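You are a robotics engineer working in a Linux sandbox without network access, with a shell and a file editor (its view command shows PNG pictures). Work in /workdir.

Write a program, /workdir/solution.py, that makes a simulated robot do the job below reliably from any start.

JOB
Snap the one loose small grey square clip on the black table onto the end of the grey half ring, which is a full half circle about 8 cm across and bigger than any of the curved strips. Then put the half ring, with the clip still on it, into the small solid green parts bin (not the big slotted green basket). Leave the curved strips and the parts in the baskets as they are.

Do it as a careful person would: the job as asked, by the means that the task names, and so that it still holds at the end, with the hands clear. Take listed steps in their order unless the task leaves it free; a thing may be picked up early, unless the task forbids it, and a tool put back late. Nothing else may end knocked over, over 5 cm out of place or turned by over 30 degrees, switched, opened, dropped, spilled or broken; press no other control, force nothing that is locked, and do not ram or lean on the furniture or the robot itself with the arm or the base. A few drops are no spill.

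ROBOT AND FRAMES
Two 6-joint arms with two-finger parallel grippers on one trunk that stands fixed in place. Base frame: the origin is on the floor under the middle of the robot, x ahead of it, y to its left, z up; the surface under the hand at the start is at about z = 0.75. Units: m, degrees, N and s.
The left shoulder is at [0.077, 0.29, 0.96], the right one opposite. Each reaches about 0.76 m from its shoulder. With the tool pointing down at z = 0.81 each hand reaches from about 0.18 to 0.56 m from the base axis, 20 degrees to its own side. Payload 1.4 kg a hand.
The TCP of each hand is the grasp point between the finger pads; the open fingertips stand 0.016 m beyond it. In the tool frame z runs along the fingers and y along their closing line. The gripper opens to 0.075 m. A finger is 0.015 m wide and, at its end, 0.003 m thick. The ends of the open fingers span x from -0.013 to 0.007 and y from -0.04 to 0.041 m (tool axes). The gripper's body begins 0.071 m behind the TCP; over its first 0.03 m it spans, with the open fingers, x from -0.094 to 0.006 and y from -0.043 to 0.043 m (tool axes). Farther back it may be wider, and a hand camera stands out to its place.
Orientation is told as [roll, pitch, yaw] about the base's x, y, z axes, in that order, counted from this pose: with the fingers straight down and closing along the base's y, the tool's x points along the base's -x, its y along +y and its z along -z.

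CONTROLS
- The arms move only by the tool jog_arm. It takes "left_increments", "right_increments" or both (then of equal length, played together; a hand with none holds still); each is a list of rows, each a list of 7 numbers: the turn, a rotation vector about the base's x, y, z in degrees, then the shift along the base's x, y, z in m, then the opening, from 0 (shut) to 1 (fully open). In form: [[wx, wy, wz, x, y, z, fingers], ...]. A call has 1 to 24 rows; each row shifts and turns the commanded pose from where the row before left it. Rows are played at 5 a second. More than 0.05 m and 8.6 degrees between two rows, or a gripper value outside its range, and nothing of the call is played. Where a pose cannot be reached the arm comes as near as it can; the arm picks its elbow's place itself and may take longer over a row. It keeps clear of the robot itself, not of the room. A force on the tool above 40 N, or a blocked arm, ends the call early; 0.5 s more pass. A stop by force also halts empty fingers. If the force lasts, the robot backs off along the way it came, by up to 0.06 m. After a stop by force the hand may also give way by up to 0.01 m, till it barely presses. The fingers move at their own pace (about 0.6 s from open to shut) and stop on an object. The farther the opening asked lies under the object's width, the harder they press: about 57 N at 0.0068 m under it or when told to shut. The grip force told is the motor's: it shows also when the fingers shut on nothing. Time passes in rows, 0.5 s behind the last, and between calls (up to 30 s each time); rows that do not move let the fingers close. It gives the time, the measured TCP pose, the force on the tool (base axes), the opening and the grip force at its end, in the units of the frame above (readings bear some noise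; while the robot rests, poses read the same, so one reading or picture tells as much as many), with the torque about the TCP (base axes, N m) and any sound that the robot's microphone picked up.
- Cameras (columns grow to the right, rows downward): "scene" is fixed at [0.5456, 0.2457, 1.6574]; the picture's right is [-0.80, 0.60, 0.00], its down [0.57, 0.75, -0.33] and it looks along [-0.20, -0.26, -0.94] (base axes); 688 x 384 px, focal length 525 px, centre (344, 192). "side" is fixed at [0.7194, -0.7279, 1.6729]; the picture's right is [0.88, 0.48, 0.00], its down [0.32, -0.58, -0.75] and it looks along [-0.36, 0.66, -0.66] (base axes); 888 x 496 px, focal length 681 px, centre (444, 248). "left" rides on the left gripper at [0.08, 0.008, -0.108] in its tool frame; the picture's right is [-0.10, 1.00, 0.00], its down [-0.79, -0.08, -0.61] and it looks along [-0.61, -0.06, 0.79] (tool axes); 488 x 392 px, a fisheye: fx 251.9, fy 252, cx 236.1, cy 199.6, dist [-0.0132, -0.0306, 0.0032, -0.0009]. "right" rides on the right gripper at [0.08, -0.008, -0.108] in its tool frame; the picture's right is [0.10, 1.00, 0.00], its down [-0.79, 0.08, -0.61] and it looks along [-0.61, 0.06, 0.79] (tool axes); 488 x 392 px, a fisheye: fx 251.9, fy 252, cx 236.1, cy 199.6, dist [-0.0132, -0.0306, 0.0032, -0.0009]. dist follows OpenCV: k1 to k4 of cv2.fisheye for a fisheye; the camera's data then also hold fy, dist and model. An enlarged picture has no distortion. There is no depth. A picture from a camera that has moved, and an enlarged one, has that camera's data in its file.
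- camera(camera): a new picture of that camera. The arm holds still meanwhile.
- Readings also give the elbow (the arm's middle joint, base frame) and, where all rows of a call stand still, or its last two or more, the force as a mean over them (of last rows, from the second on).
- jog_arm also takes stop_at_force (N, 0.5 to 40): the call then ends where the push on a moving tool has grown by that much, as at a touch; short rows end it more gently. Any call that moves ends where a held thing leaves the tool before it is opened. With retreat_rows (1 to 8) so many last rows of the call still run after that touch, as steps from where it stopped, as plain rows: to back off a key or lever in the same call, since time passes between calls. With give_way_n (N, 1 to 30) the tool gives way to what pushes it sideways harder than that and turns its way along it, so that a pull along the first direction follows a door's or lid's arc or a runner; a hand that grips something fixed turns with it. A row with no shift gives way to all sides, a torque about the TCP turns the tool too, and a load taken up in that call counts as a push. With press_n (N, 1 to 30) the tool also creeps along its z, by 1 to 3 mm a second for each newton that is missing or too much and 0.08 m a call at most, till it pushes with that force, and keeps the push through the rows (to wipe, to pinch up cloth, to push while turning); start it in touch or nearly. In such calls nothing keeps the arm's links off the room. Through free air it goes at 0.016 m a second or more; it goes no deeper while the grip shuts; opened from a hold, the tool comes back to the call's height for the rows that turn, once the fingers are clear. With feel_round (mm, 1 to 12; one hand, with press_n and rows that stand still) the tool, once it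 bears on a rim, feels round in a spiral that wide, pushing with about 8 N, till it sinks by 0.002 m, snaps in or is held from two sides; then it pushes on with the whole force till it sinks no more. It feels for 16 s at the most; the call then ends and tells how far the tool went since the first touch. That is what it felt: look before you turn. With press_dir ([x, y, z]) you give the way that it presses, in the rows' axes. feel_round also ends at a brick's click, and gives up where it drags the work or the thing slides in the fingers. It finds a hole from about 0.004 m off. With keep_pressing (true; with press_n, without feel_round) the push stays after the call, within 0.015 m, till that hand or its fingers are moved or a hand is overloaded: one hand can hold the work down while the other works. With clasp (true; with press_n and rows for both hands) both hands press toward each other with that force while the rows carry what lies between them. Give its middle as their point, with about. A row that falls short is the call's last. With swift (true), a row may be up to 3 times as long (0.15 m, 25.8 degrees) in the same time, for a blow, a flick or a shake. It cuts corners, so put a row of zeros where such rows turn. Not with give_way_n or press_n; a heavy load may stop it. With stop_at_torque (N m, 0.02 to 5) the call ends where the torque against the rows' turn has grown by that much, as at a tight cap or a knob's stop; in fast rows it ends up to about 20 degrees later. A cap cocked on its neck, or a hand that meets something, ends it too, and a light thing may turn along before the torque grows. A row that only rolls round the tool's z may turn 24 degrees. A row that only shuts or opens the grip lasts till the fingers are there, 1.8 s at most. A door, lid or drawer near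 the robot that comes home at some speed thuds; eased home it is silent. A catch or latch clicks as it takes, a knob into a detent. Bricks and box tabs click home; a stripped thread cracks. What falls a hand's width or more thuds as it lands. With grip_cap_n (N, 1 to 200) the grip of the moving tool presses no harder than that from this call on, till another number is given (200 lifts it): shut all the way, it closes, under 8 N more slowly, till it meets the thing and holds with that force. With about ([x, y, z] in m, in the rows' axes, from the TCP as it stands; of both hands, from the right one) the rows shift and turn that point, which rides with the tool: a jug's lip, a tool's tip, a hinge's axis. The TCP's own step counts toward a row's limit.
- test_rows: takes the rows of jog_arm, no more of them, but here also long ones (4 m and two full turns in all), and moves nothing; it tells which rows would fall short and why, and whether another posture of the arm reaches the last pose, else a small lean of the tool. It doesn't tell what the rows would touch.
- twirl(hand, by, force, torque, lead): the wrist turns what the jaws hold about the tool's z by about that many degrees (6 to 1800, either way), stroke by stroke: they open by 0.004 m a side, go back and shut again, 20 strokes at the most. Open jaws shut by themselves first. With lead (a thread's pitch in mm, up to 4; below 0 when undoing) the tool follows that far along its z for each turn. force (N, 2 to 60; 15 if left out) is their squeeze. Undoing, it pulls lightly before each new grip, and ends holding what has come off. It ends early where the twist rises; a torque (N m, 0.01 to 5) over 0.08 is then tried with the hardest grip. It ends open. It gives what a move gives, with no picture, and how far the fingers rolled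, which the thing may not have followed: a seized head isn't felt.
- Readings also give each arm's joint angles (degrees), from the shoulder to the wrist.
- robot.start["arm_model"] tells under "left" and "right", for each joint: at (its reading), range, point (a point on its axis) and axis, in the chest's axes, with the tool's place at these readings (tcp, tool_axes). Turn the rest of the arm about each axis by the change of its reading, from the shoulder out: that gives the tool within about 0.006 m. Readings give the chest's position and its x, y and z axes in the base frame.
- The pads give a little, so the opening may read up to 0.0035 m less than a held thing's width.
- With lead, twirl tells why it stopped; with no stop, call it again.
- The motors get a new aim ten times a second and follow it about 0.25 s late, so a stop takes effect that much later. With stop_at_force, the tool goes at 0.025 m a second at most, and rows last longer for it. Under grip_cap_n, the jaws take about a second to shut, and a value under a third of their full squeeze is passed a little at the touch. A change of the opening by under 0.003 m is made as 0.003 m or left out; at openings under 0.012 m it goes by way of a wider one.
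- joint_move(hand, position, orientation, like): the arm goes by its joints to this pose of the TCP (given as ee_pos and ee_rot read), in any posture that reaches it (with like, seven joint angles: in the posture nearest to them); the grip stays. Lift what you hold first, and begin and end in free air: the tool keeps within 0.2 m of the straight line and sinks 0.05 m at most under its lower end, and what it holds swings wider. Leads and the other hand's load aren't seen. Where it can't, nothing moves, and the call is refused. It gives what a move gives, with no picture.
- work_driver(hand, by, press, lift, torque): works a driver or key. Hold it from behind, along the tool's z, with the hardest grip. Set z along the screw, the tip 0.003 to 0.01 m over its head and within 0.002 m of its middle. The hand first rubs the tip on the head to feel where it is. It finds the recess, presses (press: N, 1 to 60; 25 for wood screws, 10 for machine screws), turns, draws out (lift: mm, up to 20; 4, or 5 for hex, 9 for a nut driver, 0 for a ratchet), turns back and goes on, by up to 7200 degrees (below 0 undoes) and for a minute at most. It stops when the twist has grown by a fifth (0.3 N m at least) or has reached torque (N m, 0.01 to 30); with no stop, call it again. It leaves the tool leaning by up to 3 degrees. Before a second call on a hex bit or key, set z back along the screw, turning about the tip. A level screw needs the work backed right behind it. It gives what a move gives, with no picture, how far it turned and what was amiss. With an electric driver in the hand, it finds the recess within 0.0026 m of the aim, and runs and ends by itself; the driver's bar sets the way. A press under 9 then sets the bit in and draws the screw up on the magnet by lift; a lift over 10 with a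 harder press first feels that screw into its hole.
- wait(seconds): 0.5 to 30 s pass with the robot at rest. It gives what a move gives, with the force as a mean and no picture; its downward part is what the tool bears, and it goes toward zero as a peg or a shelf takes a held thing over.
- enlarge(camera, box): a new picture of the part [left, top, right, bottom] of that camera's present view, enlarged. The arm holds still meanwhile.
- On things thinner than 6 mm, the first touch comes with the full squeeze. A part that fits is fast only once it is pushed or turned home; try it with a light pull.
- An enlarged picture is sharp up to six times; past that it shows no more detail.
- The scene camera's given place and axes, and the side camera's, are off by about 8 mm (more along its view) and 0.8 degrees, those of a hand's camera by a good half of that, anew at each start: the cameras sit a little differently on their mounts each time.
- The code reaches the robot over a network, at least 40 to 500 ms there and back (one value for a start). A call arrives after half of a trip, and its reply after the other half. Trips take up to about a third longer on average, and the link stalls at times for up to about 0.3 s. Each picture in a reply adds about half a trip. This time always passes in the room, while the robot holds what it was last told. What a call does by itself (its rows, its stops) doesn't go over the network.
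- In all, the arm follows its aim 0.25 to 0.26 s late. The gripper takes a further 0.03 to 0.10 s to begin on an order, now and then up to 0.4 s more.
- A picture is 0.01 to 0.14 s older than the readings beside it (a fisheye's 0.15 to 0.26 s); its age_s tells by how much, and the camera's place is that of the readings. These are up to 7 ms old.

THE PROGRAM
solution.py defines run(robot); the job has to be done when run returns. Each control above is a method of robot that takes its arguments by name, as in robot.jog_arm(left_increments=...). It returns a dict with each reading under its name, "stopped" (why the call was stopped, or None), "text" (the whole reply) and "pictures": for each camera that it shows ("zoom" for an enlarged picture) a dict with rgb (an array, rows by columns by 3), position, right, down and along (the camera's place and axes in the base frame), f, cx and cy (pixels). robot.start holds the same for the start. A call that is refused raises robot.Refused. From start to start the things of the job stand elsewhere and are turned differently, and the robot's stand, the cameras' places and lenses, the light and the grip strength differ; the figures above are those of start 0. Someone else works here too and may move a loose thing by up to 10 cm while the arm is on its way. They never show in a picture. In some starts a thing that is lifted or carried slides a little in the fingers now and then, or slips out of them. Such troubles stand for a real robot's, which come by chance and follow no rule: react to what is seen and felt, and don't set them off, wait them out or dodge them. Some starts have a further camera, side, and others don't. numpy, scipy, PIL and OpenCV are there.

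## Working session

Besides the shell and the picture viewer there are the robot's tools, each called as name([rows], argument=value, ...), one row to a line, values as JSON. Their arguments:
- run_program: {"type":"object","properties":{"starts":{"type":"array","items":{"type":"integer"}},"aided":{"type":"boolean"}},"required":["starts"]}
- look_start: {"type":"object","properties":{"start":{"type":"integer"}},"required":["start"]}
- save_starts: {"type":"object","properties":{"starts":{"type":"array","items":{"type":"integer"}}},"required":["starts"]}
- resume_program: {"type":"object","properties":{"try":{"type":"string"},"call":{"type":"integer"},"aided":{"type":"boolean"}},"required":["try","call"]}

Start 0 reads:
clock: 0.0
left_ee_pos: [0.3027, 0.136, 1.0169]
left_ee_rot: [-0.6, 0.2, -0.3]
left_contact_force: [-0.4, 0.7, -1.1]
left_ft_torque: [-0.02, -0.02, -0.02]
left_opening: 0.075
left_finger_force: 0.0
left_joint angles: [29.5, 13.3, 0.0, 81.3, 85.3, 89.4, 29.2]
left_elbow: [0.1299, 0.2601, 1.2171]
right_ee_pos: [0.2551, -0.0976, 1.0159]
right_ee_rot: [-0.2, -0.1, 0.2]
right_contact_force: [-0.7, -0.9, 0.2]
right_ft_torque: [-0.03, -0.03, -0.01]
right_opening: 0.075
right_finger_force: 0.0
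right_joint angles: [40.4, 9.6, 0.0, 85.9, 84.5, 90.2, 40.1]
right_elbow: [0.109, -0.2581, 1.2199]
chest position: [-0.0002, -0.0, 0.9598]
chest axes: [[1.0, -0.0002, 0.0], [0.0002, 1.0, 0.0], [0.0, 0.0, 1.0]]
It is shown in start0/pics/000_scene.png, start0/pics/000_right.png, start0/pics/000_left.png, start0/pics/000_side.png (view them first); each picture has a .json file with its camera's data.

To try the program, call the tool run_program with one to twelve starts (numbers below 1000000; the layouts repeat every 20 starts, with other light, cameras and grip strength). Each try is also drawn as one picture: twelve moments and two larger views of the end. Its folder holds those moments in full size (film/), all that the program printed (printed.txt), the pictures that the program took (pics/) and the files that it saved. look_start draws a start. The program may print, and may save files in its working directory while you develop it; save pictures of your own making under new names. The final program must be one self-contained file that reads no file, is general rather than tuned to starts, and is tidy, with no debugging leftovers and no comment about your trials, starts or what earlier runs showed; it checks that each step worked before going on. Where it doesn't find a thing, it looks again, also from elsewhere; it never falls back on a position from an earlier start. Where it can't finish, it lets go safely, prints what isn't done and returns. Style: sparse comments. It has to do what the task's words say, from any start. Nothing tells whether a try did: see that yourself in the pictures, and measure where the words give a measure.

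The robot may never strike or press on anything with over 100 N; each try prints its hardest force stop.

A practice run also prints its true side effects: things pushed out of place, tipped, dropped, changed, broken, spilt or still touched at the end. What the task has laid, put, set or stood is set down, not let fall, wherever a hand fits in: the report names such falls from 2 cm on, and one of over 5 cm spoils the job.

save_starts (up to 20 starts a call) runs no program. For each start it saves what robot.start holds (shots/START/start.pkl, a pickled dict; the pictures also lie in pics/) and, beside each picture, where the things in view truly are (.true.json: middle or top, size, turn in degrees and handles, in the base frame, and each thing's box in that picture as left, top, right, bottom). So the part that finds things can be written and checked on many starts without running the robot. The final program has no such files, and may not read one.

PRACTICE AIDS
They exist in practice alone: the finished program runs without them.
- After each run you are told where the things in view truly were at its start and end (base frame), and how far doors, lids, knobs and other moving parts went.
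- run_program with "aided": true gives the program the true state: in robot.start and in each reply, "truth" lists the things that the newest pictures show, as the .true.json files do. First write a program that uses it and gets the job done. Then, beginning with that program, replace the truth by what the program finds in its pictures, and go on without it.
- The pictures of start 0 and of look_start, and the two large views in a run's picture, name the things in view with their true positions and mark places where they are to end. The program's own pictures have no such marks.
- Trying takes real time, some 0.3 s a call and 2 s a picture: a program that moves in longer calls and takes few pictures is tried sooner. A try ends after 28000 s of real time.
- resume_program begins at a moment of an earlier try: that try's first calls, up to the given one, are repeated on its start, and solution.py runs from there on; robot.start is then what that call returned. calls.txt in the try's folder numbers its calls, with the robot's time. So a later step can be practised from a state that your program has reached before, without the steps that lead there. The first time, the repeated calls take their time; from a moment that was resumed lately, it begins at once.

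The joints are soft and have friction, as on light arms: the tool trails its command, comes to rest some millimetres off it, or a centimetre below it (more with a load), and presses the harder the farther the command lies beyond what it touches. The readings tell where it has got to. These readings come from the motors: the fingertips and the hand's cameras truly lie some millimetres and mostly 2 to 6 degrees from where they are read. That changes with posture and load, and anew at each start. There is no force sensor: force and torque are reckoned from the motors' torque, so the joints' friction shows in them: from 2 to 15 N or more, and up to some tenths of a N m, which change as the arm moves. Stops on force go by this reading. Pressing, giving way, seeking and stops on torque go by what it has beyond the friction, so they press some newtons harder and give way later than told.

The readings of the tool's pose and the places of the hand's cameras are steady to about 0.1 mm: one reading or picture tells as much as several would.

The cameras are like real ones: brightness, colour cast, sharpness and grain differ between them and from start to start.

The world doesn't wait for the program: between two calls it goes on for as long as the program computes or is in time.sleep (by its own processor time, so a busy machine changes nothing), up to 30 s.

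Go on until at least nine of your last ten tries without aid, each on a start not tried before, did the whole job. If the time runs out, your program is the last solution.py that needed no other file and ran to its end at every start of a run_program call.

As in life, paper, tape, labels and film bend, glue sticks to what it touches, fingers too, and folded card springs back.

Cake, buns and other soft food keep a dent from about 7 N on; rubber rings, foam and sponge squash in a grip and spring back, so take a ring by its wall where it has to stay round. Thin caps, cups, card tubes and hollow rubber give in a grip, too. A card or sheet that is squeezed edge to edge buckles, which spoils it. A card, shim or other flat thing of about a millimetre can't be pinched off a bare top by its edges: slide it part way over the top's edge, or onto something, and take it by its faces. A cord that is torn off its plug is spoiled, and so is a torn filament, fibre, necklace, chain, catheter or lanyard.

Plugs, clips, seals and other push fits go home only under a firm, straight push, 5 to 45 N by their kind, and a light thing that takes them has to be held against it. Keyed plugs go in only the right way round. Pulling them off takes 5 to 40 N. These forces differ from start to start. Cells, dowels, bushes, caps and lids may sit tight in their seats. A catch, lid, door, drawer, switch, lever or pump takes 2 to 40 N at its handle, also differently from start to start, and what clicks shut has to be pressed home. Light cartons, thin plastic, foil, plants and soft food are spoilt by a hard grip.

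```bash
cd /workdir; ls -laR . | head -50; for f in start0/pics/*.json; do echo $f; cat $f; echo; done; nproc; free -g; python3 -V; pip list 2>/dev/null
```

```text
.:
total 16
drwxr-xr-x  4 agent agent 4096 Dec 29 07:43 .
drwxr-xr-x 22 root  root  4096 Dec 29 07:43 ..
drwxr-xr-x  2 agent agent 4096 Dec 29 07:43 pics
drwxr-xr-x  3 agent agent 4096 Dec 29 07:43 start0

./pics:
total 8
drwxr-xr-x 2 agent agent 4096 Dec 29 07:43 .
drwxr-xr-x 4 agent agent 4096 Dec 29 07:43 ..

./start0:
total 12
drwxr-xr-x 3 agent agent 4096 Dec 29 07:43 .
drwxr-xr-x 4 agent agent 4096 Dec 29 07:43 ..
drwxr-xr-x 2 agent agent 4096 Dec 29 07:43 pics

./start0/pics:
total 1604
drwxr-xr-x 2 agent agent   4096 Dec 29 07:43 .
drwxr-xr-x 3 agent agent   4096 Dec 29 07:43 ..
-rw-r--r-- 1 agent agent    278 Jan  1  1970 000_left.json
-rw-r--r-- 1 agent agent 240792 Jan  1  1970 000_left.png
-rw-r--r-- 1 agent agent    278 Jan  1  1970 000_right.json
-rw-r--r-- 1 agent agent 259890 Jan  1  1970 000_right.png
-rw-r--r-- 1 agent agent    197 Jan  1  1970 000_scene.json
-rw-r--r-- 1 agent agent 419576 Jan  1  1970 000_scene.png
-rw-r--r-- 1 agent agent    198 Jan  1  1970 000_side.json
-rw-r--r-- 1 agent agent 690592 Jan  1  1970 000_side.png
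start0/pics/000_left.json
{"position": [0.2231, 0.1443, 1.1252], "right": [0.1033, 0.9946, -0.0105], "down": [0.7889, -0.0756, 0.6098], "along": [0.6057, -0.0713, -0.7925], "f": 251.9, "cx": 236.1, "cy": 199.6, "fy": 252.0, "dist": [-0.0132, -0.0306, 0.0032, -0.0009], "model": "fisheye", "age_s": 0.201}
start0/pics/000_right.json
{"position": [0.1753, -0.1055, 1.1237], "right": [-0.1015, 0.9948, -0.0048], "down": [0.7863, 0.0832, 0.6122], "along": [0.6095, 0.0584, -0.7907], "f": 251.9, "cx": 236.1, "cy": 199.6, "fy": 252.0, "dist": [-0.0132, -0.0306, 0.0032, -0.0009], "model": "fisheye", "age_s": 0.174}
start0/pics/000_scene.json
{"position": [0.5456, 0.2457, 1.6574], "right": [-0.7965, 0.6046, 0.0], "down": [0.5705, 0.7516, -0.331], "along": [-0.2001, -0.2636, -0.9436], "f": 524.7, "cx": 344.0, "cy": 192.0, "age_s": 0.036}
start0/pics/000_side.json
{"position": [0.7194, -0.7279, 1.6729], "right": [0.8791, 0.4766, 0.0], "down": [0.3151, -0.5813, -0.7502], "along": [-0.3575, 0.6596, -0.6612], "f": 681.4, "cx": 444.0, "cy": 248.0, "age_s": 0.027}
2
               total        used        free      shared  buff/cache   available
Mem:               3           0           3           0           0           3
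Swap:              0           0           0
Python 3.13.15
```

View /workdir/start0/pics/000_scene.png

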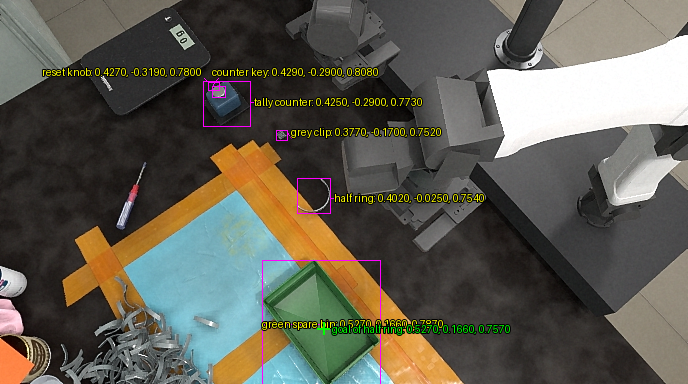

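View /workdir/start0/pics/000_side.png

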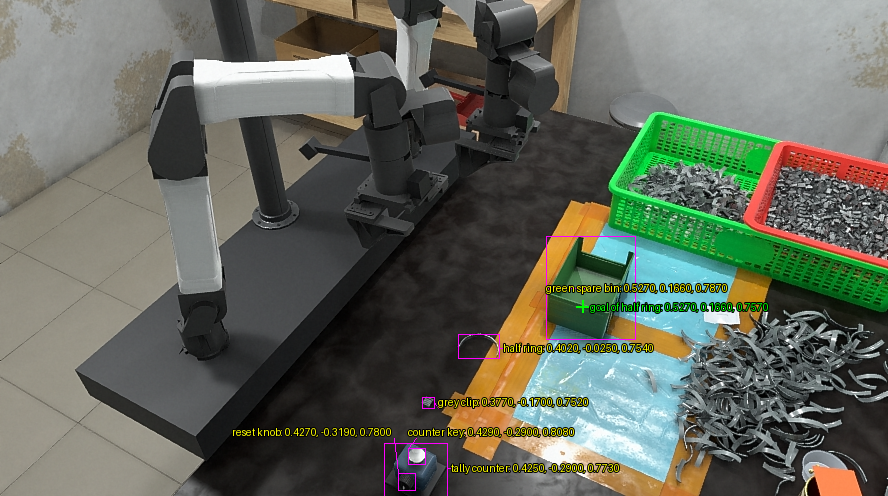

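View /workdir/start0/pics/000_left.png

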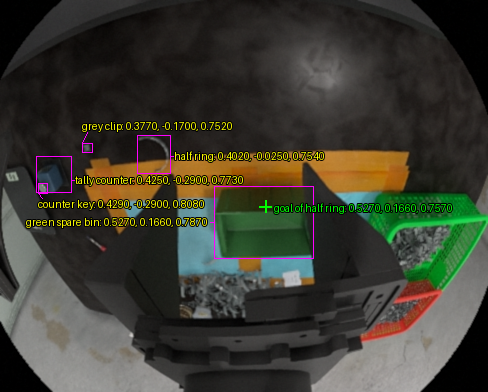

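View /workdir/start0/pics/000_right.png

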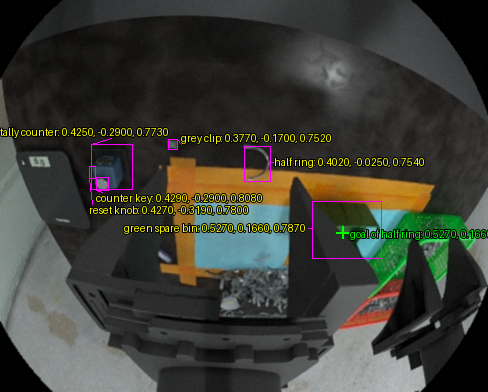

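save_starts(starts=[0,1,2,3,4,5,6,7,8,9,10,11,12,13,14,15,16,17,18,19])

```text
shots/0: start.pkl, pics/000_scene.true.json, pics/000_right.true.json, pics/000_left.true.json, pics/000_side.true.json
shots/1: start.pkl, pics/000_scene.true.json, pics/000_right.true.json, pics/000_left.true.json, pics/000_side.true.json
shots/2: start.pkl, pics/000_scene.true.json, pics/000_right.true.json, pics/000_left.true.json, pics/000_side.true.json
shots/3: start.pkl, pics/000_scene.true.json, pics/000_right.true.json, pics/000_left.true.json, pics/000_side.true.json
shots/4: start.pkl, pics/000_scene.true.json, pics/000_right.true.json, pics/000_left.true.json, pics/000_side.true.json
shots/5: start.pkl, pics/000_scene.true.json, pics/000_right.true.json, pics/000_left.true.json, pics/000_side.true.json
shots/6: start.pkl, pics/000_scene.true.json, pics/000_right.true.json, pics/000_left.true.json, pics/000_side.true.json
shots/7: start.pkl, pics/000_scene.true.json, pics/000_right.true.json, pics/000_left.true.json, pics/000_side.true.json
shots/8: start.pkl, pics/000_scene.true.json, pics/000_right.true.json, pics/000_left.true.json, pics/000_side.true.json
shots/9: start.pkl, pics/000_scene.true.json, pics/000_right.true.json, pics/000_left.true.json, pics/000_side.true.json
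shots/10: start.pkl, pics/000_scene.true.json, pics/000_right.true.json, pics/000_left.true.json, pics/000_side.true.json
shots/11: start.pkl, pics/000_scene.true.json, pics/000_right.true.json, pics/000_left.true.json, pics/000_side.true.json
shots/12: start.pkl, pics/000_scene.true.json, pics/000_right.true.json, pics/000_left.true.json, pics/000_side.true.json
shots/13: start.pkl, pics/000_scene.true.json, pics/000_right.true.json, pics/000_left.true.json, pics/000_side.true.json
shots/14: start.pkl, pics/000_scene.true.json, pics/000_right.true.json, pics/000_left.true.json, pics/000_side.true.json
shots/15: start.pkl, pics/000_scene.true.json, pics/000_right.true.json, pics/000_left.true.json, pics/000_side.true.json
shots/16: start.pkl, pics/000_scene.true.json, pics/000_right.true.json, pics/000_left.true.json, pics/000_side.true.json
shots/17: start.pkl, pics/000_scene.true.json, pics/000_right.true.json, pics/000_left.true.json, pics/000_side.true.json
shots/18: start.pkl, pics/000_scene.true.json, pics/000_right.true.json, pics/000_left.true.json, pics/000_side.true.json
shots/19: start.pkl, pics/000_scene.true.json, pics/000_right.true.json, pics/000_left.true.json, pics/000_side.true.json
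```

```bash
cd /workdir; python3 -c "
import numpy, scipy, cv2, PIL
print(numpy.__version__, scipy.__version__, cv2.__version__, PIL.__version__)
try:
  import matplotlib; print(matplotlib.__version__)
except Exception as e: print(e)
"; ls -R shots | head -40
```

```text
2.3.5 1.16.1 4.12.0 12.3.0
No module named 'matplotlib'
shots:
0
1
10
11
12
13
14
15
16
17
18
19
2
3
4
5
6
7
8
9

shots/0:
pics
start.pkl

shots/0/pics:
000_left.json
000_left.png
000_left.true.json
000_right.json
000_right.png
000_right.true.json
000_scene.json
000_scene.png
000_scene.true.json
000_side.json
000_side.png
000_side.true.json
```

```bash
cd /workdir; cat shots/0/pics/000_scene.true.json; echo; python3 -c "
import pickle, json
d=pickle.load(open('shots/0/start.pkl','rb'))
for k,v in d.items():
    if k=='pictures':
        for c,p in v.items(): print(c,{a:(b if a!='rgb' else b.shape) for a,b in p.items()})
    else: print(k,':',v)
"
```

```text
{"time_s": 0.0, "things": [{"name": "half ring", "centre": [0.402, -0.025, 0.754], "size": [0.007, 0.068, 0.047], "yaw": -103.0, "tilt": 90, "foot_top_z": [0.75, 0.757], "box": [297, 178, 330, 213]}, {"name": "green spare bin", "centre": [0.527, 0.166, 0.787], "size": [0.11, 0.17, 0.075], "yaw": -178.0, "tilt": 0, "foot_top_z": [0.75, 0.825], "handles": [[0.524, 0.248, 0.787]], "box": [262, 260, 380, 384]}, {"name": "grey clip", "centre": [0.377, -0.17, 0.752], "size": [0.014, 0.004, 0.014], "yaw": -90.0, "tilt": 90, "foot_top_z": [0.75, 0.754], "box": [276, 130, 287, 140]}, {"name": "counter key", "centre": [0.429, -0.29, 0.808], "handles": [[0.429, -0.29, 0.81]], "moves": "slides", "axis": [0.0, 0.0, -1.0], "now": -0.0, "shut_open": [0.0, 0.006], "box": [212, 86, 225, 97]}, {"name": "tally counter", "centre": [0.425, -0.29, 0.773], "size": [0.066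, 0.07, 0.046], "yaw": -90.0, "tilt": 0, "foot_top_z": [0.75, 0.796], "box": [203, 81, 250, 126]}, {"name": "reset knob", "centre": [0.427, -0.319, 0.78], "handles": [[0.427, -0.321, 0.78]], "moves": "turns", "axis": [0.0, 1.0, 0.0], "pivot": [0.427, -0.313, 0.78], "now": -0.0, "shut_open": [0.0, 360.0], "box": [208, 82, 219, 90]}]}
stopped : None
text : clock: 0.0
left_ee_pos: [0.3027, 0.136, 1.0169]
left_ee_rot: [-0.6, 0.2, -0.3]
left_contact_force: [-0.4, 0.7, -1.1]
left_ft_torque: [-0.02, -0.02, -0.02]
left_opening: 0.075
left_finger_force: 0.0
left_joint angles: [29.5, 13.3, 0.0, 81.3, 85.3, 89.4, 29.2]
left_elbow: [0.1299, 0.2601, 1.2171]
right_ee_pos: [0.2551, -0.0976, 1.0159]
right_ee_rot: [-0.2, -0.1, 0.2]
right_contact_force: [-0.7, -0.9, 0.2]
right_ft_torque: [-0.03, -0.03, -0.01]
right_opening: 0.075
right_finger_force: 0.0
right_joint angles: [40.4, 9.6, 0.0, 85.9, 84.5, 90.2, 40.1]
right_elbow: [0.109, -0.2581, 1.2199]
chest position: [-0.0002, -0.0, 0.9598]
chest axes: [[1.0, -0.0002, 0.0], [0.0002, 1.0, 0.0], [0.0, 0.0, 1.0]]
clock : 0.0
left_ee_pos : [0.3027, 0.136, 1.0169]
left_ee_rot : [-0.6, 0.2, -0.3]
left_contact_force : [-0.4, 0.7, -1.1]
left_ft_torque : [-0.02, -0.02, -0.02]
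left_opening : 0.075
left_finger_force : 0.0
left_joint angles : [29.5, 13.3, 0.0, 81.3, 85.3, 89.4, 29.2]
left_elbow : [0.1299, 0.2601, 1.2171]
right_ee_pos : [0.2551, -0.0976, 1.0159]
right_ee_rot : [-0.2, -0.1, 0.2]
right_contact_force : [-0.7, -0.9, 0.2]
right_ft_torque : [-0.03, -0.03, -0.01]
right_opening : 0.075
right_finger_force : 0.0
right_joint angles : [40.4, 9.6, 0.0, 85.9, 84.5, 90.2, 40.1]
right_elbow : [0.109, -0.2581, 1.2199]
chest position : [-0.0002, -0.0, 0.9598]
chest axes : [[1.0, -0.0002, 0.0], [0.0002, 1.0, 0.0], [0.0, 0.0, 1.0]]
scene {'position': array([0.5456, 0.2457, 1.6574]), 'right': array([-0.7965,  0.6046,  0.    ]), 'down': array([ 0.5705,  0.7516, -0.331 ]), 'along': array([-0.2001, -0.2636, -0.9436]), 'f': 524.7, 'cx': 344.0, 'cy': 192.0, 'age_s': 0.036, 'rgb': (384, 688, 3)}
right {'position': array([ 0.1753, -0.1055,  1.1237]), 'right': array([-0.1015,  0.9948, -0.0048]), 'down': array([0.7863, 0.0832, 0.6122]), 'along': array([ 0.6095,  0.0584, -0.7907]), 'f': 251.9, 'cx': 236.1, 'cy': 199.6, 'fy': 252.0, 'dist': array([-0.0132, -0.0306,  0.0032, -0.0009]), 'model': 'fisheye', 'age_s': 0.174, 'rgb': (392, 488, 3)}
left {'position': array([0.2231, 0.1443, 1.1252]), 'right': array([ 0.1033,  0.9946, -0.0105]), 'down': array([ 0.7889, -0.0756,  0.6098]), 'along': array([ 0.6057, -0.0713, -0.7925]), 'f': 251.9, 'cx': 236.1, 'cy': 199.6, 'fy': 252.0, 'dist': array([-0.0132, -0.0306,  0.0032, -0.0009]), 'model': 'fisheye', 'age_s': 0.201, 'rgb': (392, 488, 3)}
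side {'position': array([ 0.7194, -0.7279,  1.6729]), 'right': array([0.8791, 0.4766, 0.    ]), 'down': array([ 0.3151, -0.5813, -0.7502]), 'along': array([-0.3575,  0.6596, -0.6612]), 'f': 681.4, 'cx': 444.0, 'cy': 248.0, 'age_s': 0.027, 'rgb': (496, 888, 3)}
arm_model : {'left': {'at': [29.52, 13.34, 0.0, 81.28, 85.26, 89.43, 29.21], 'range': [[-148.0, 173.0], [-88.0, 118.0], [0.0, 0.0], [2.0, 175.0], [-88.0, 88.0], [2.0, 178.0], [-118.0, 118.0]], 'point': [[0.06, 0.3, -0.0409], [0.0774, 0.2901, 0.0], [0.0774, 0.2901, 0.0], [0.1304, 0.2601, 0.2569], [0.3471, 0.1374, 0.2969], [0.3816, 0.1179, 0.223], [0.3471, 0.137, 0.1876]], 'axis': [[0.0, 0.0, -1.0], [0.4928, 0.8702, 0.0], [0.0, 0.0, 0.0], [0.4928, 0.8702, 0.0], [0.4928, 0.8702, 0.0], [0.8702, -0.4928, 0.0021], [0.0031, 0.0097, 0.9999]], 'slides': [False, False, False, False, False, False, False], 'tcp': [0.3027, 0.136, 0.0568], 'tool_axes': [[-1.0, 0.0056, 0.003], [0.0055, 0.9999, -0.0097], [-0.0031, -0.0097, -0.9999]]}, 'right': {'at': [40.38, 9.62, 0.0, 85.91, 84.55, 90.23, 40.12], 'range': [[-148.0, 173.0], [-88.0, 118.0], [0.0, 0.0], [2.0, 175.0], [-88.0, 88.0], [2.0, 178.0], [-118.0, 118.0]], 'point': [[0.06, -0.3, -0.0409], [0.0752, -0.287, 0.0], [0.0752, -0.287, 0.0], [0.1088, -0.2584, 0.2603], [0.299, -0.0967, 0.2964], [0.329, -0.0712, 0.2223], [0.299, -0.097, 0.1871]], 'axis': [[0.0, 0.0, 1.0], [-0.6478, 0.7618, 0.0], [0.0, 0.0, 0.0], [-0.6478, 0.7618, 0.0], [-0.6478, 0.7618, 0.0], [-0.7618, -0.6478, 0.0014], [0.0016, -0.004, -1.0]], 'slides': [False, False, False, False, False, False, False], 'tcp': [0.2552, -0.0977, 0.056], 'tool_axes': [[-1.0, -0.0045, -0.0015], [-0.0045, 1.0, -0.004], [0.0016, -0.004, -1.0]]}}
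```

```bash
cd /workdir; python3 -c "
import pickle, json, glob
import numpy as np
for s in range(20):
    d=pickle.load(open(f'shots/{s}/start.pkl','rb'))
    T={}
    for f in glob.glob(f'shots/{s}/pics/*.true.json'):
        for t in json.load(open(f))['things']: T[t['name']]=t
    print(s, list(d['pictures']), d['left_ee_pos'], d['right_ee_pos'], d['chest position'], d['pictures']['scene']['position'])
    for n,t in T.items():
        if n in('counter key','reset knob'): continue
        print('   ',n,t['centre'],t.get('size'),t.get('yaw'),t.get('tilt'),t.get('foot_top_z'))
"
python3 -c "
import pickle, numpy as np
from PIL import Image
ims=[pickle.load(open(f'shots/{s}/start.pkl','rb'))['pictures']['scene']['rgb'] for s in range(20)]
for k in range(2):
    sub=ims[k*10:k*10+10]
    W=max(i.shape[1] for i in sub);H=max(i.shape[0] for i in sub)
    M=np.zeros((H*4,W*3,3),np.uint8)
    for j,i in enumerate(sub): M[(j//3)*H:(j//3)*H+i.shape[0],(j%3)*W:(j%3)*W+i.shape[1]]=i
    Image.fromarray(M).save(f'/tmp/m{k}.png')
"
```

```text
0 ['scene', 'right', 'left', 'side'] [0.3027, 0.136, 1.0169] [0.2551, -0.0976, 1.0159] [-0.0002, -0.0, 0.9598] [0.5456 0.2457 1.6574]
    half ring [0.402, -0.025, 0.754] [0.007, 0.068, 0.047] -103.0 90 [0.75, 0.757]
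    green spare bin [0.527, 0.166, 0.787] [0.11, 0.17, 0.075] -178.0 0 [0.75, 0.825]
    grey clip [0.377, -0.17, 0.752] [0.014, 0.004, 0.014] -90.0 90 [0.75, 0.754]
    tally counter [0.425, -0.29, 0.773] [0.066, 0.07, 0.046] -90.0 0 [0.75, 0.796]
1 ['scene', 'right', 'left', 'side'] [0.3213, 0.2309, 1.016] [0.2624, -0.0768, 1.0165] [0.0001, 0.0, 0.9601] [0.4336 0.109  1.7606]
    half ring [0.402, 0.025, 0.754] [0.007, 0.068, 0.047] -103.0 90 [0.75, 0.757]
    green spare bin [0.489, 0.311, 0.787] [0.11, 0.17, 0.075] 112.0 0 [0.75, 0.825]
    grey clip [0.377, -0.12, 0.752] [0.014, 0.004, 0.014] -90.0 90 [0.75, 0.754]
    tally counter [0.425, -0.24, 0.773] [0.066, 0.07, 0.046] -90.0 0 [0.75, 0.796]
2 ['scene', 'right', 'left', 'side'] [0.2762, 0.1885, 1.0159] [0.2556, -0.0964, 1.0165] [-0.0001, -0.0, 0.9601] [0.5562 0.3433 1.6858]
    half ring [0.452, 0.025, 0.754] [0.007, 0.068, 0.047] -103.0 90 [0.75, 0.757]
    green spare bin [0.566, 0.245, 0.787] [0.11, 0.17, 0.075] -112.0 0 [0.75, 0.825]
    grey clip [0.427, -0.12, 0.752] [0.014, 0.004, 0.014] -90.0 90 [0.75, 0.754]
    tally counter [0.475, -0.24, 0.773] [0.066, 0.07, 0.046] -90.0 0 [0.75, 0.796]
3 ['scene', 'right', 'left', 'side'] [0.2984, 0.1504, 1.0164] [0.2942, -0.157, 1.017] [-0.0, -0.0001, 0.9601] [ 0.4957 -0.1919  1.6606]
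    half ring [0.402, -0.025, 0.754] [0.007, 0.068, 0.047] -103.0 90 [0.75, 0.757]
    green spare bin [0.512, 0.147, 0.787] [0.11, 0.17, 0.075] -13.0 0 [0.75, 0.825]
    grey clip [0.377, -0.17, 0.752] [0.014, 0.004, 0.014] -90.0 90 [0.75, 0.754]
    tally counter [0.425, -0.29, 0.773] [0.066, 0.07, 0.046] -90.0 0 [0.75, 0.796]
    parts scale [0.5, -0.468, 0.759] [0.17, 0.22, 0.018] -90.0 0 [0.75, 0.768]
4 ['scene', 'right', 'left', 'side'] [0.2995, 0.1436, 1.0169] [0.3041, -0.1367, 1.0163] [0.0001, -0.0, 0.9599] [0.6155 0.3551 2.0454]
    half ring [0.402, -0.025, 0.754] [0.007, 0.068, 0.047] -103.0 90 [0.75, 0.757]
    green spare bin [0.544, 0.214, 0.787] [0.11, 0.17, 0.075] 130.0 0 [0.75, 0.825]
    grey clip [0.377, -0.17, 0.752] [0.014, 0.004, 0.014] -90.0 90 [0.75, 0.754]
    tally counter [0.425, -0.29, 0.773] [0.066, 0.07, 0.046] -90.0 0 [0.75, 0.796]
5 ['scene', 'right', 'left', 'side'] [0.2992, 0.147, 1.0168] [0.2976, -0.1477, 1.0168] [-0.0001, 0.0, 0.9599] [0.518  0.099  1.7391]
    half ring [0.402, -0.025, 0.754] [0.007, 0.068, 0.047] -103.0 90 [0.75, 0.757]
    green spare bin [0.575, 0.211, 0.787] [0.11, 0.17, 0.075] -93.0 0 [0.75, 0.825]
    grey clip [0.377, -0.17, 0.752] [0.014, 0.004, 0.014] -90.0 90 [0.75, 0.754]
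    tally counter [0.425, -0.29, 0.773] [0.066, 0.07, 0.046] -90.0 0 [0.75, 0.796]
6 ['scene', 'right', 'left', 'side'] [0.2995, 0.149, 1.0165] [0.2717, -0.4487, 1.0143] [0.0001, -0.0001, 0.96] [0.5067 0.0143 1.805 ]
    half ring [0.402, -0.025, 0.754] [0.007, 0.068, 0.047] -103.0 90 [0.75, 0.757]
    green spare bin [0.476, 0.268, 0.787] [0.11, 0.17, 0.075] -62.0 0 [0.75, 0.825]
    parts scale tare button [0.414, -0.523, 0.769] None None None None
    tally counter [0.425, -0.29, 0.773] [0.066, 0.07, 0.046] -90.0 0 [0.75, 0.796]
    parts scale [0.5, -0.468, 0.759] [0.17, 0.22, 0.018] -90.0 0 [0.75, 0.768]
    grey clip [0.377, -0.17, 0.752] [0.014, 0.004, 0.014] -90.0 90 [0.75, 0.754]
7 ['scene', 'right', 'left', 'side'] [0.3001, 0.1421, 1.0162] [0.3048, -0.1332, 1.017] [0.0, 0.0001, 0.96] [0.4504 0.2517 1.7244]
    half ring [0.452, -0.075, 0.754] [0.007, 0.068, 0.047] -103.0 90 [0.75, 0.757]
    green spare bin [0.539, 0.219, 0.787] [0.11, 0.17, 0.075] 53.0 0 [0.75, 0.825]
    grey clip [0.427, -0.22, 0.752] [0.014, 0.004, 0.014] -90.0 90 [0.75, 0.754]
    tally counter [0.475, -0.34, 0.773] [0.066, 0.07, 0.046] -90.0 0 [0.75, 0.796]
8 ['scene', 'right', 'left', 'side'] [0.3007, 0.1456, 1.0166] [0.2564, -0.0971, 1.0165] [0.0002, 0.0001, 0.9601] [0.6009 0.1984 2.0305]
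    half ring [0.402, -0.025, 0.754] [0.007, 0.068, 0.047] -103.0 90 [0.75, 0.757]
    green spare bin [0.502, 0.174, 0.787] [0.11, 0.17, 0.075] 162.0 0 [0.75, 0.825]
    grey clip [0.377, -0.17, 0.752] [0.014, 0.004, 0.014] -90.0 90 [0.75, 0.754]
    tally counter [0.425, -0.29, 0.773] [0.066, 0.07, 0.046] -90.0 0 [0.75, 0.796]
9 ['scene', 'right', 'left', 'side'] [0.2911, 0.1653, 1.0161] [0.2624, -0.0779, 1.0169] [0.0001, 0.0, 0.9599] [0.5726 0.33   2.0617]
    half ring [0.402, -0.025, 0.754] [0.007, 0.068, 0.047] -103.0 90 [0.75, 0.757]
    green spare bin [0.505, 0.25, 0.787] [0.11, 0.17, 0.075] -34.0 0 [0.75, 0.825]
    grey clip [0.377, -0.17, 0.752] [0.014, 0.004, 0.014] -90.0 90 [0.75, 0.754]
    tally counter [0.425, -0.29, 0.773] [0.066, 0.07, 0.046] -90.0 0 [0.75, 0.796]
10 ['scene', 'right', 'left', 'side'] [0.2826, 0.1767, 1.0166] [0.3064, -0.1342, 1.0169] [-0.0001, 0.0, 0.9598] [0.4416 0.1975 1.7425]
    half ring [0.402, -0.025, 0.754] [0.007, 0.068, 0.047] -103.0 90 [0.75, 0.757]
    green spare bin [0.492, 0.285, 0.787] [0.11, 0.17, 0.075] 97.0 0 [0.75, 0.825]
    grey clip [0.377, -0.17, 0.752] [0.014, 0.004, 0.014] -90.0 90 [0.75, 0.754]
    tally counter [0.425, -0.29, 0.773] [0.066, 0.07, 0.046] -90.0 0 [0.75, 0.796]
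11 ['scene', 'right', 'left', 'side'] [0.2656, 0.066, 1.0167] [0.2953, -0.1506, 1.0162] [0.0001, -0.0001, 0.96] [0.6744 0.157  2.0588]
    half ring [0.402, -0.075, 0.754] [0.007, 0.068, 0.047] -103.0 90 [0.75, 0.757]
    green spare bin [0.548, 0.183, 0.787] [0.11, 0.17, 0.075] 67.0 0 [0.75, 0.825]
    grey clip [0.377, -0.22, 0.752] [0.014, 0.004, 0.014] -90.0 90 [0.75, 0.754]
    tally counter [0.425, -0.34, 0.773] [0.066, 0.07, 0.046] -90.0 0 [0.75, 0.796]
12 ['scene', 'right', 'left', 'side'] [0.2775, 0.185, 1.0155] [0.2662, -0.0545, 1.0167] [-0.0001, -0.0, 0.96] [ 0.5642 -0.1572  1.6976]
    half ring [0.402, 0.025, 0.754] [0.007, 0.068, 0.047] -103.0 90 [0.75, 0.757]
    green spare bin [0.554, 0.233, 0.787] [0.11, 0.17, 0.075] -114.0 0 [0.75, 0.825]
    grey clip [0.377, -0.12, 0.752] [0.014, 0.004, 0.014] -90.0 90 [0.75, 0.754]
    tally counter [0.425, -0.24, 0.773] [0.066, 0.07, 0.046] -90.0 0 [0.75, 0.796]
13 ['scene', 'right', 'left', 'side'] [0.3025, 0.1403, 1.0164] [0.2976, -0.1496, 1.0158] [-0.0001, 0.0001, 0.9599] [0.4856 0.3116 1.6796]
    half ring [0.402, -0.025, 0.754] [0.007, 0.068, 0.047] -103.0 90 [0.75, 0.757]
    green spare bin [0.488, 0.239, 0.787] [0.11, 0.17, 0.075] -4.0 0 [0.75, 0.825]
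    grey clip [0.377, -0.17, 0.752] [0.014, 0.004, 0.014] -90.0 90 [0.75, 0.754]
    tally counter [0.425, -0.29, 0.773] [0.066, 0.07, 0.046] -90.0 0 [0.75, 0.796]
14 ['scene', 'right', 'left', 'side'] [0.2555, 0.0933, 1.0164] [0.2587, -0.0884, 1.0164] [-0.0001, 0.0001, 0.96] [0.5214 0.1614 1.711 ]
    half ring [0.452, -0.025, 0.754] [0.007, 0.068, 0.047] -103.0 90 [0.75, 0.757]
    green spare bin [0.522, 0.203, 0.787] [0.11, 0.17, 0.075] -129.0 0 [0.75, 0.825]
    grey clip [0.427, -0.17, 0.752] [0.014, 0.004, 0.014] -90.0 90 [0.75, 0.754]
    tally counter [0.475, -0.29, 0.773] [0.066, 0.07, 0.046] -90.0 0 [0.75, 0.796]
15 ['scene', 'right', 'left', 'side'] [0.2905, 0.1672, 1.0165] [0.2657, -0.0572, 1.0165] [0.0001, -0.0002, 0.96] [0.6392 0.0363 2.0784]
    half ring [0.402, 0.025, 0.754] [0.007, 0.068, 0.047] -103.0 90 [0.75, 0.757]
    green spare bin [0.521, 0.279, 0.787] [0.11, 0.17, 0.075] 26.0 0 [0.75, 0.825]
    grey clip [0.377, -0.12, 0.752] [0.014, 0.004, 0.014] -90.0 90 [0.75, 0.754]
    tally counter [0.425, -0.24, 0.773] [0.066, 0.07, 0.046] -90.0 0 [0.75, 0.796]
16 ['scene', 'right', 'left', 'side'] [0.297, 0.1469, 1.0159] [0.269, -0.4514, 1.0149] [-0.0001, 0.0001, 0.96] [0.5973 0.1387 1.7609]
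    half ring [0.402, -0.025, 0.754] [0.007, 0.068, 0.047] -103.0 90 [0.75, 0.757]
    green spare bin [0.55, 0.247, 0.787] [0.11, 0.17, 0.075] 106.0 0 [0.75, 0.825]
    parts scale tare button [0.414, -0.523, 0.769] None None None None
    tally counter [0.425, -0.29, 0.773] [0.066, 0.07, 0.046] -90.0 0 [0.75, 0.796]
    parts scale [0.5, -0.468, 0.759] [0.17, 0.22, 0.018] -90.0 0 [0.75, 0.768]
    grey clip [0.377, -0.17, 0.752] [0.014, 0.004, 0.014] -90.0 90 [0.75, 0.754]
17 ['scene', 'right', 'left', 'side'] [0.2591, 0.0842, 1.0161] [0.288, -0.1661, 1.0156] [0.0, 0.0, 0.9601] [0.3653 0.2117 1.7334]
    half ring [0.402, -0.075, 0.754] [0.007, 0.068, 0.047] -103.0 90 [0.75, 0.757]
    green spare bin [0.536, 0.187, 0.787] [0.11, 0.17, 0.075] 30.0 0 [0.75, 0.825]
    grey clip [0.377, -0.22, 0.752] [0.014, 0.004, 0.014] -90.0 90 [0.75, 0.754]
    tally counter [0.425, -0.34, 0.773] [0.066, 0.07, 0.046] -90.0 0 [0.75, 0.796]
18 ['scene', 'right', 'left', 'side'] [0.2547, 0.0995, 1.0155] [0.2499, -0.1081, 1.0165] [0.0001, 0.0001, 0.96] [0.3269 0.1321 2.0807]
    half ring [0.452, -0.025, 0.754] [0.007, 0.068, 0.047] -103.0 90 [0.75, 0.757]
    green spare bin [0.534, 0.212, 0.787] [0.11, 0.17, 0.075] 130.0 0 [0.75, 0.825]
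    grey clip [0.427, -0.17, 0.752] [0.014, 0.004, 0.014] -90.0 90 [0.75, 0.754]
    tally counter [0.475, -0.29, 0.773] [0.066, 0.07, 0.046] -90.0 0 [0.75, 0.796]
19 ['scene', 'right', 'left', 'side'] [0.2959, 0.1515, 1.0168] [0.2708, -0.4487, 1.0144] [0.0, -0.0001, 0.9601] [0.4585 0.2115 2.1188]
    half ring [0.402, -0.025, 0.754] [0.007, 0.068, 0.047] -103.0 90 [0.75, 0.757]
    green spare bin [0.479, 0.263, 0.787] [0.11, 0.17, 0.075] -84.0 0 [0.75, 0.825]
    parts scale tare button [0.414, -0.523, 0.769] None None None None
    tally counter [0.425, -0.29, 0.773] [0.066, 0.07, 0.046] -90.0 0 [0.75, 0.796]
    parts scale [0.5, -0.468, 0.759] [0.17, 0.22, 0.018] -90.0 0 [0.75, 0.768]
    grey clip [0.377, -0.17, 0.752] [0.014, 0.004, 0.014] -90.0 90 [0.75, 0.754]
```

View /tmp/m0.png

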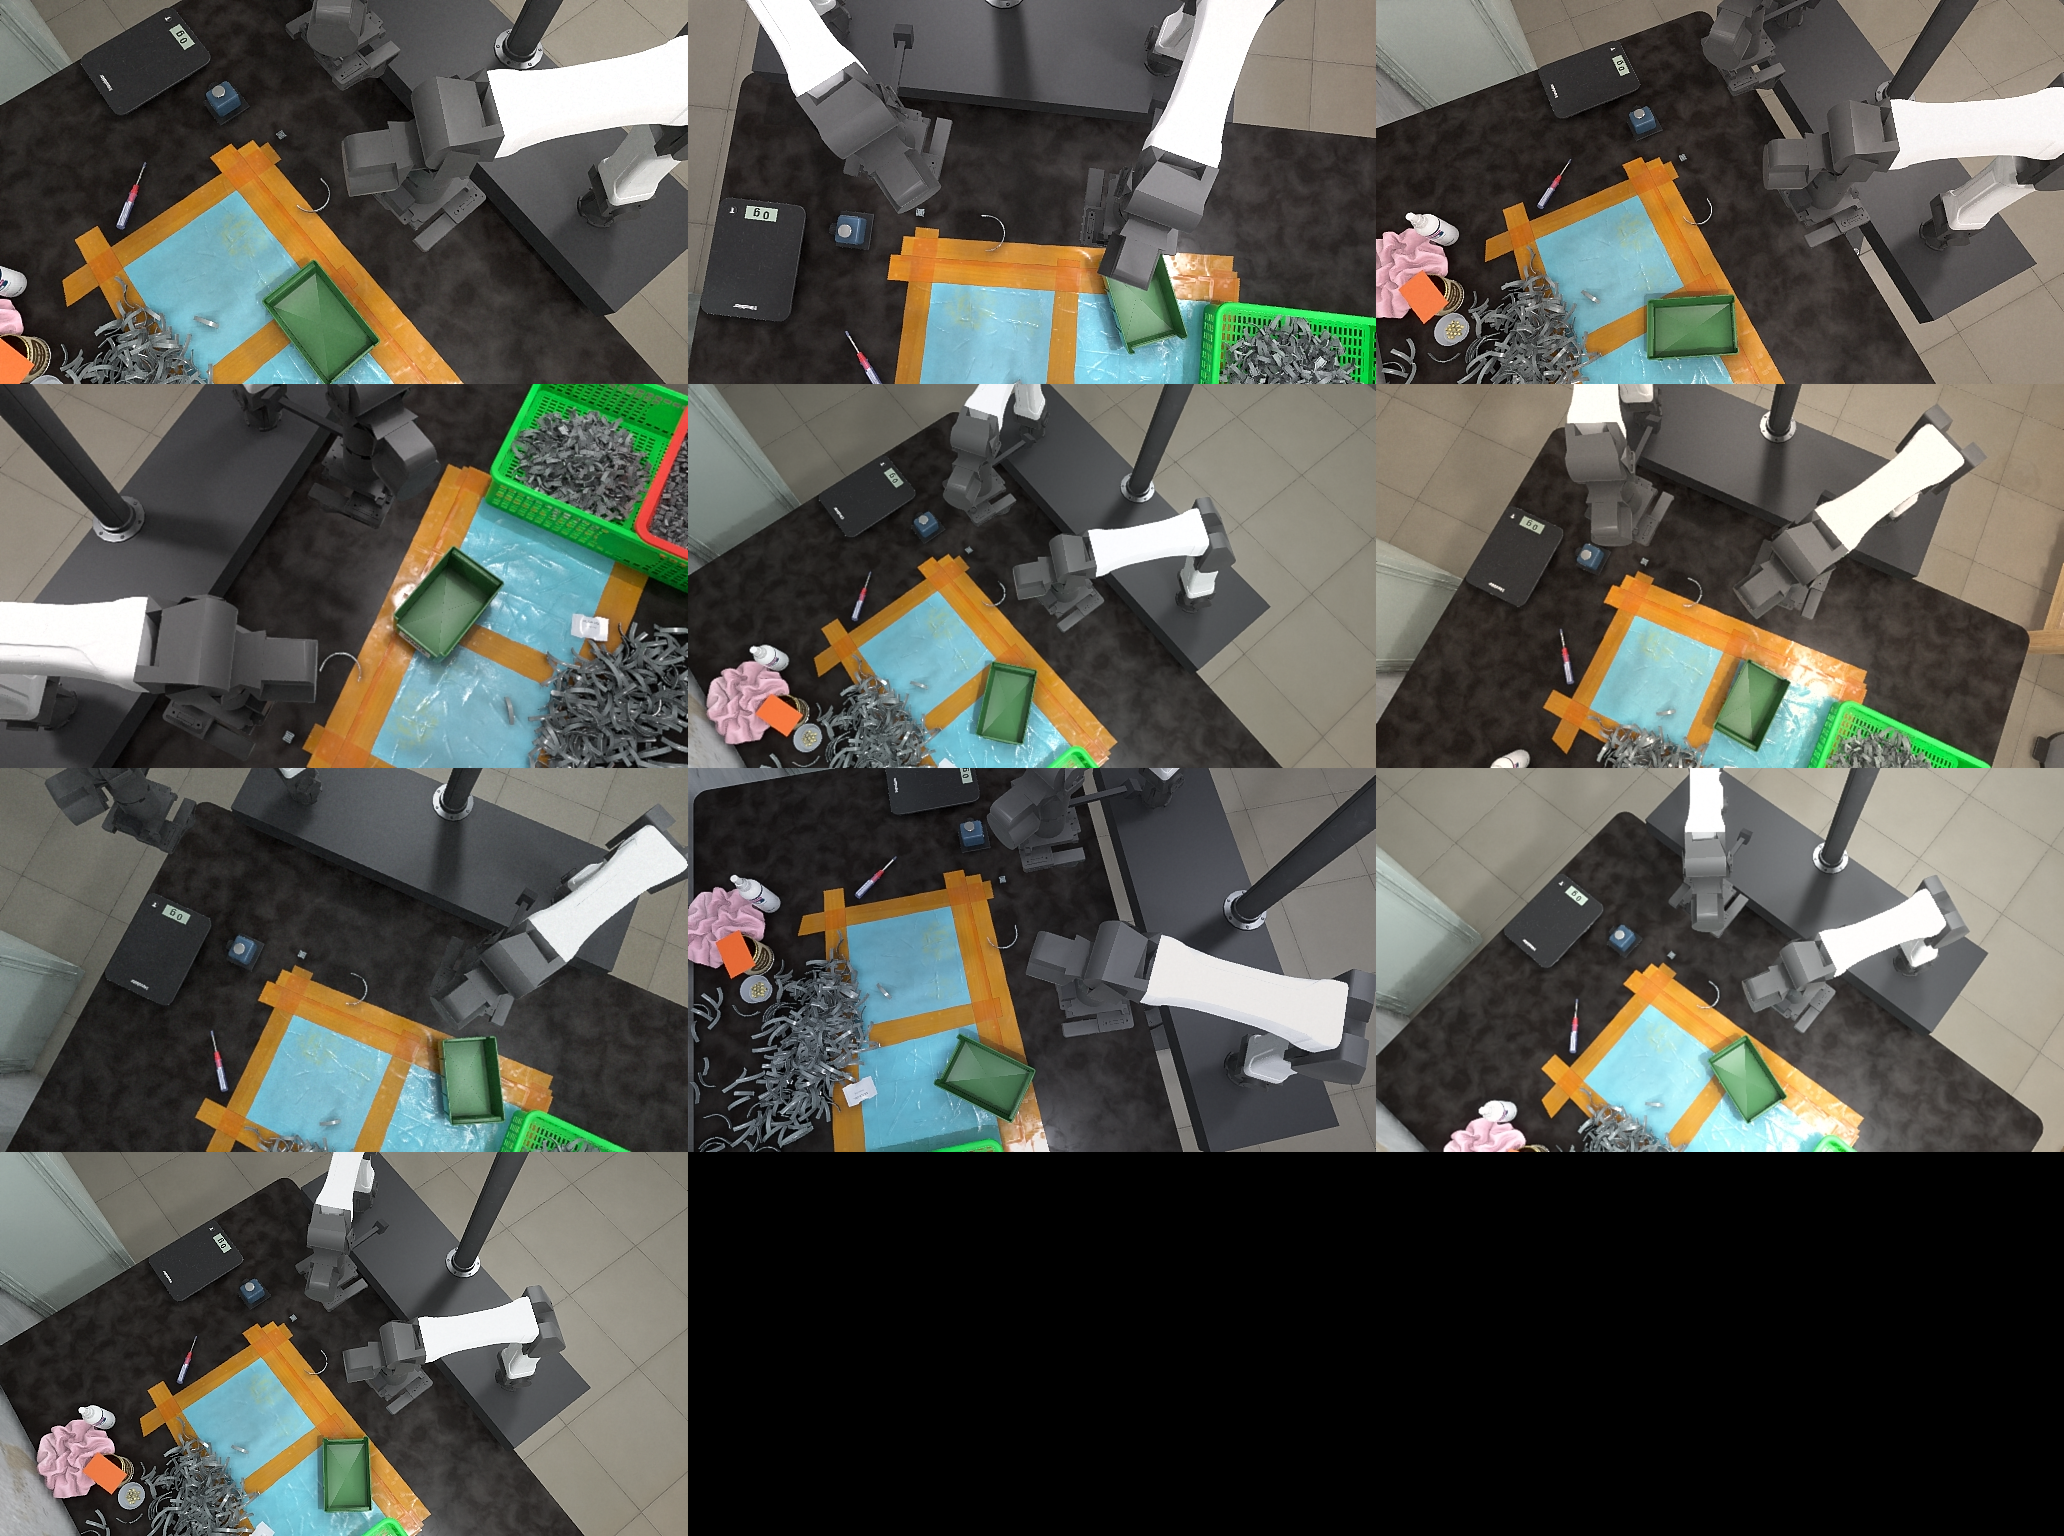

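```bash
mkdir -p /workdir/dev; cd /workdir; cat > dev/base.py <<'EOF'
import numpy as np, cv2, pickle, json
from scipy.spatial.transform import Rotation as Rot
from PIL import Image

R0 = np.diag([-1.0, 1.0, -1.0])

def rpy_to_R(rpy):
    return Rot.from_euler('xyz', rpy, degrees=True).as_matrix() @ R0

def project(pic, P):
    P = np.atleast_2d(np.asarray(P, float)) - pic['position']
    x, y, z = P @ pic['right'], P @ pic['down'], P @ pic['along']
    fy = pic.get('fy', pic['f'])
    if pic.get('model') == 'fisheye':
        r = np.hypot(x, y); th = np.arctan2(r, z); k = pic['dist']
        td = th*(1+k[0]*th**2+k[1]*th**4+k[2]*th**6+k[3]*th**8)
        s = td/np.maximum(r, 1e-12)
        return np.stack([pic['cx']+pic['f']*x*s, pic['cy']+fy*y*s], -1)
    return np.stack([pic['cx']+pic['f']*x/z, pic['cy']+fy*y/z], -1)

class Bot:
    def __init__(s, robot):
        s.r = robot; s.last = robot.start
        s.cmd = {h: (np.array(s.last[h+'_ee_pos'], float), rpy_to_R(s.last[h+'_ee_rot'])) for h in ('left','right')}
        s.grip = {h: s.last[h+'_opening']/0.075 for h in ('left','right')}
        s.n = 0
    def pose(s, h):
        return np.array(s.last[h+'_ee_pos'], float), rpy_to_R(s.last[h+'_ee_rot'])
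    def go(s, h, p=None, R=None, g=None, step=0.03, astep=7, n=None, **kw):
        p0, Ra = s.cmd[h]
        p = p0 if p is None else np.array(p, float); R = Ra if R is None else R
        if g is not None: s.grip[h] = g
        w = Rot.from_matrix(R @ Ra.T).as_rotvec(degrees=True)
        n = n or max(1, int(np.ceil(max(np.linalg.norm(p-p0)/step, np.linalg.norm(w)/astep))))
        rows = [[*map(float, w/n), *map(float, (p-p0)/n), float(min(1, s.grip[h]))]]*n
        for i in range(0, n, 24):
            s.last = s.r.jog_arm(**{h+'_increments': rows[i:i+24]}, **kw)
        s.cmd[h] = (p, R)
        return s.last
    def show(s, h, tag=''):
        L = s.last
        print(tag, 'cmd', s.cmd[h][0].round(4), 'pos', L[h+'_ee_pos'], 'rot', L[h+'_ee_rot'], 'F', L[h+'_contact_force'], 'T', L[h+'_ft_torque'], 'open', L[h+'_opening'], L[h+'_finger_force'], 'stop', L['stopped'])
    def zoom(s, cam, P, half, name, pic=None):
        pic = pic or s.r.camera(camera=cam)['pictures'][cam]
        u, v = project(pic, P)[0]
        out = s.r.enlarge(camera=cam, box=[int(u-half), int(v-half), int(u+half), int(v+half)])
        z = out['pictures']['zoom']
        Image.fromarray(z['rgb']).save(name+'.png')
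        pickle.dump(out, open(name+'.pkl', 'wb'))
        return z
EOF
cat dev/base.py > solution.py; cat >> solution.py <<'EOF'

def run(robot):
    b = Bot(robot)
    T = {t['name']: t for t in robot.start['truth']} if isinstance(robot.start['truth'], list) else robot.start['truth']
    print(robot.start['truth'])
    clip = np.array([0.377, -0.17, 0.752]); ring = np.array([0.402, -0.025, 0.754])
    for cam in ('scene', 'side'):
        z = b.zoom(cam, clip, 20, cam+'_clip'); print({k: (v if k != 'rgb' else v.shape) for k, v in z.items()})
        b.zoom(cam, ring, 40, cam+'_ring')
    b.go('left', [0.3, 0.25, 1.0])
    for i, yaw in enumerate((0, 60, -60)):
        R = rpy_to_R([0, 0, yaw])
        b.go('right', clip+[0, 0, 0.07], R)
        out = b.go('right', clip+[0, 0, 0.04], R)
        print(out['text'], list(out['pictures']))
        b.show('right')
        z = b.zoom('right', clip, 40, f'r_clip{i}'); print({k: (v if k != 'rgb' else v.shape) for k, v in z.items()})
    for i, yaw in enumerate((0, 80, -60)):
        R = rpy_to_R([0, 0, yaw])
        b.go('right', ring+[0, 0, 0.07], R)
        b.go('right', ring+[0, 0, 0.05], R)
        b.show('right')
        z = b.zoom('right', ring, 90, f'r_ring{i}')
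EOF
```

```text
(no output)
```

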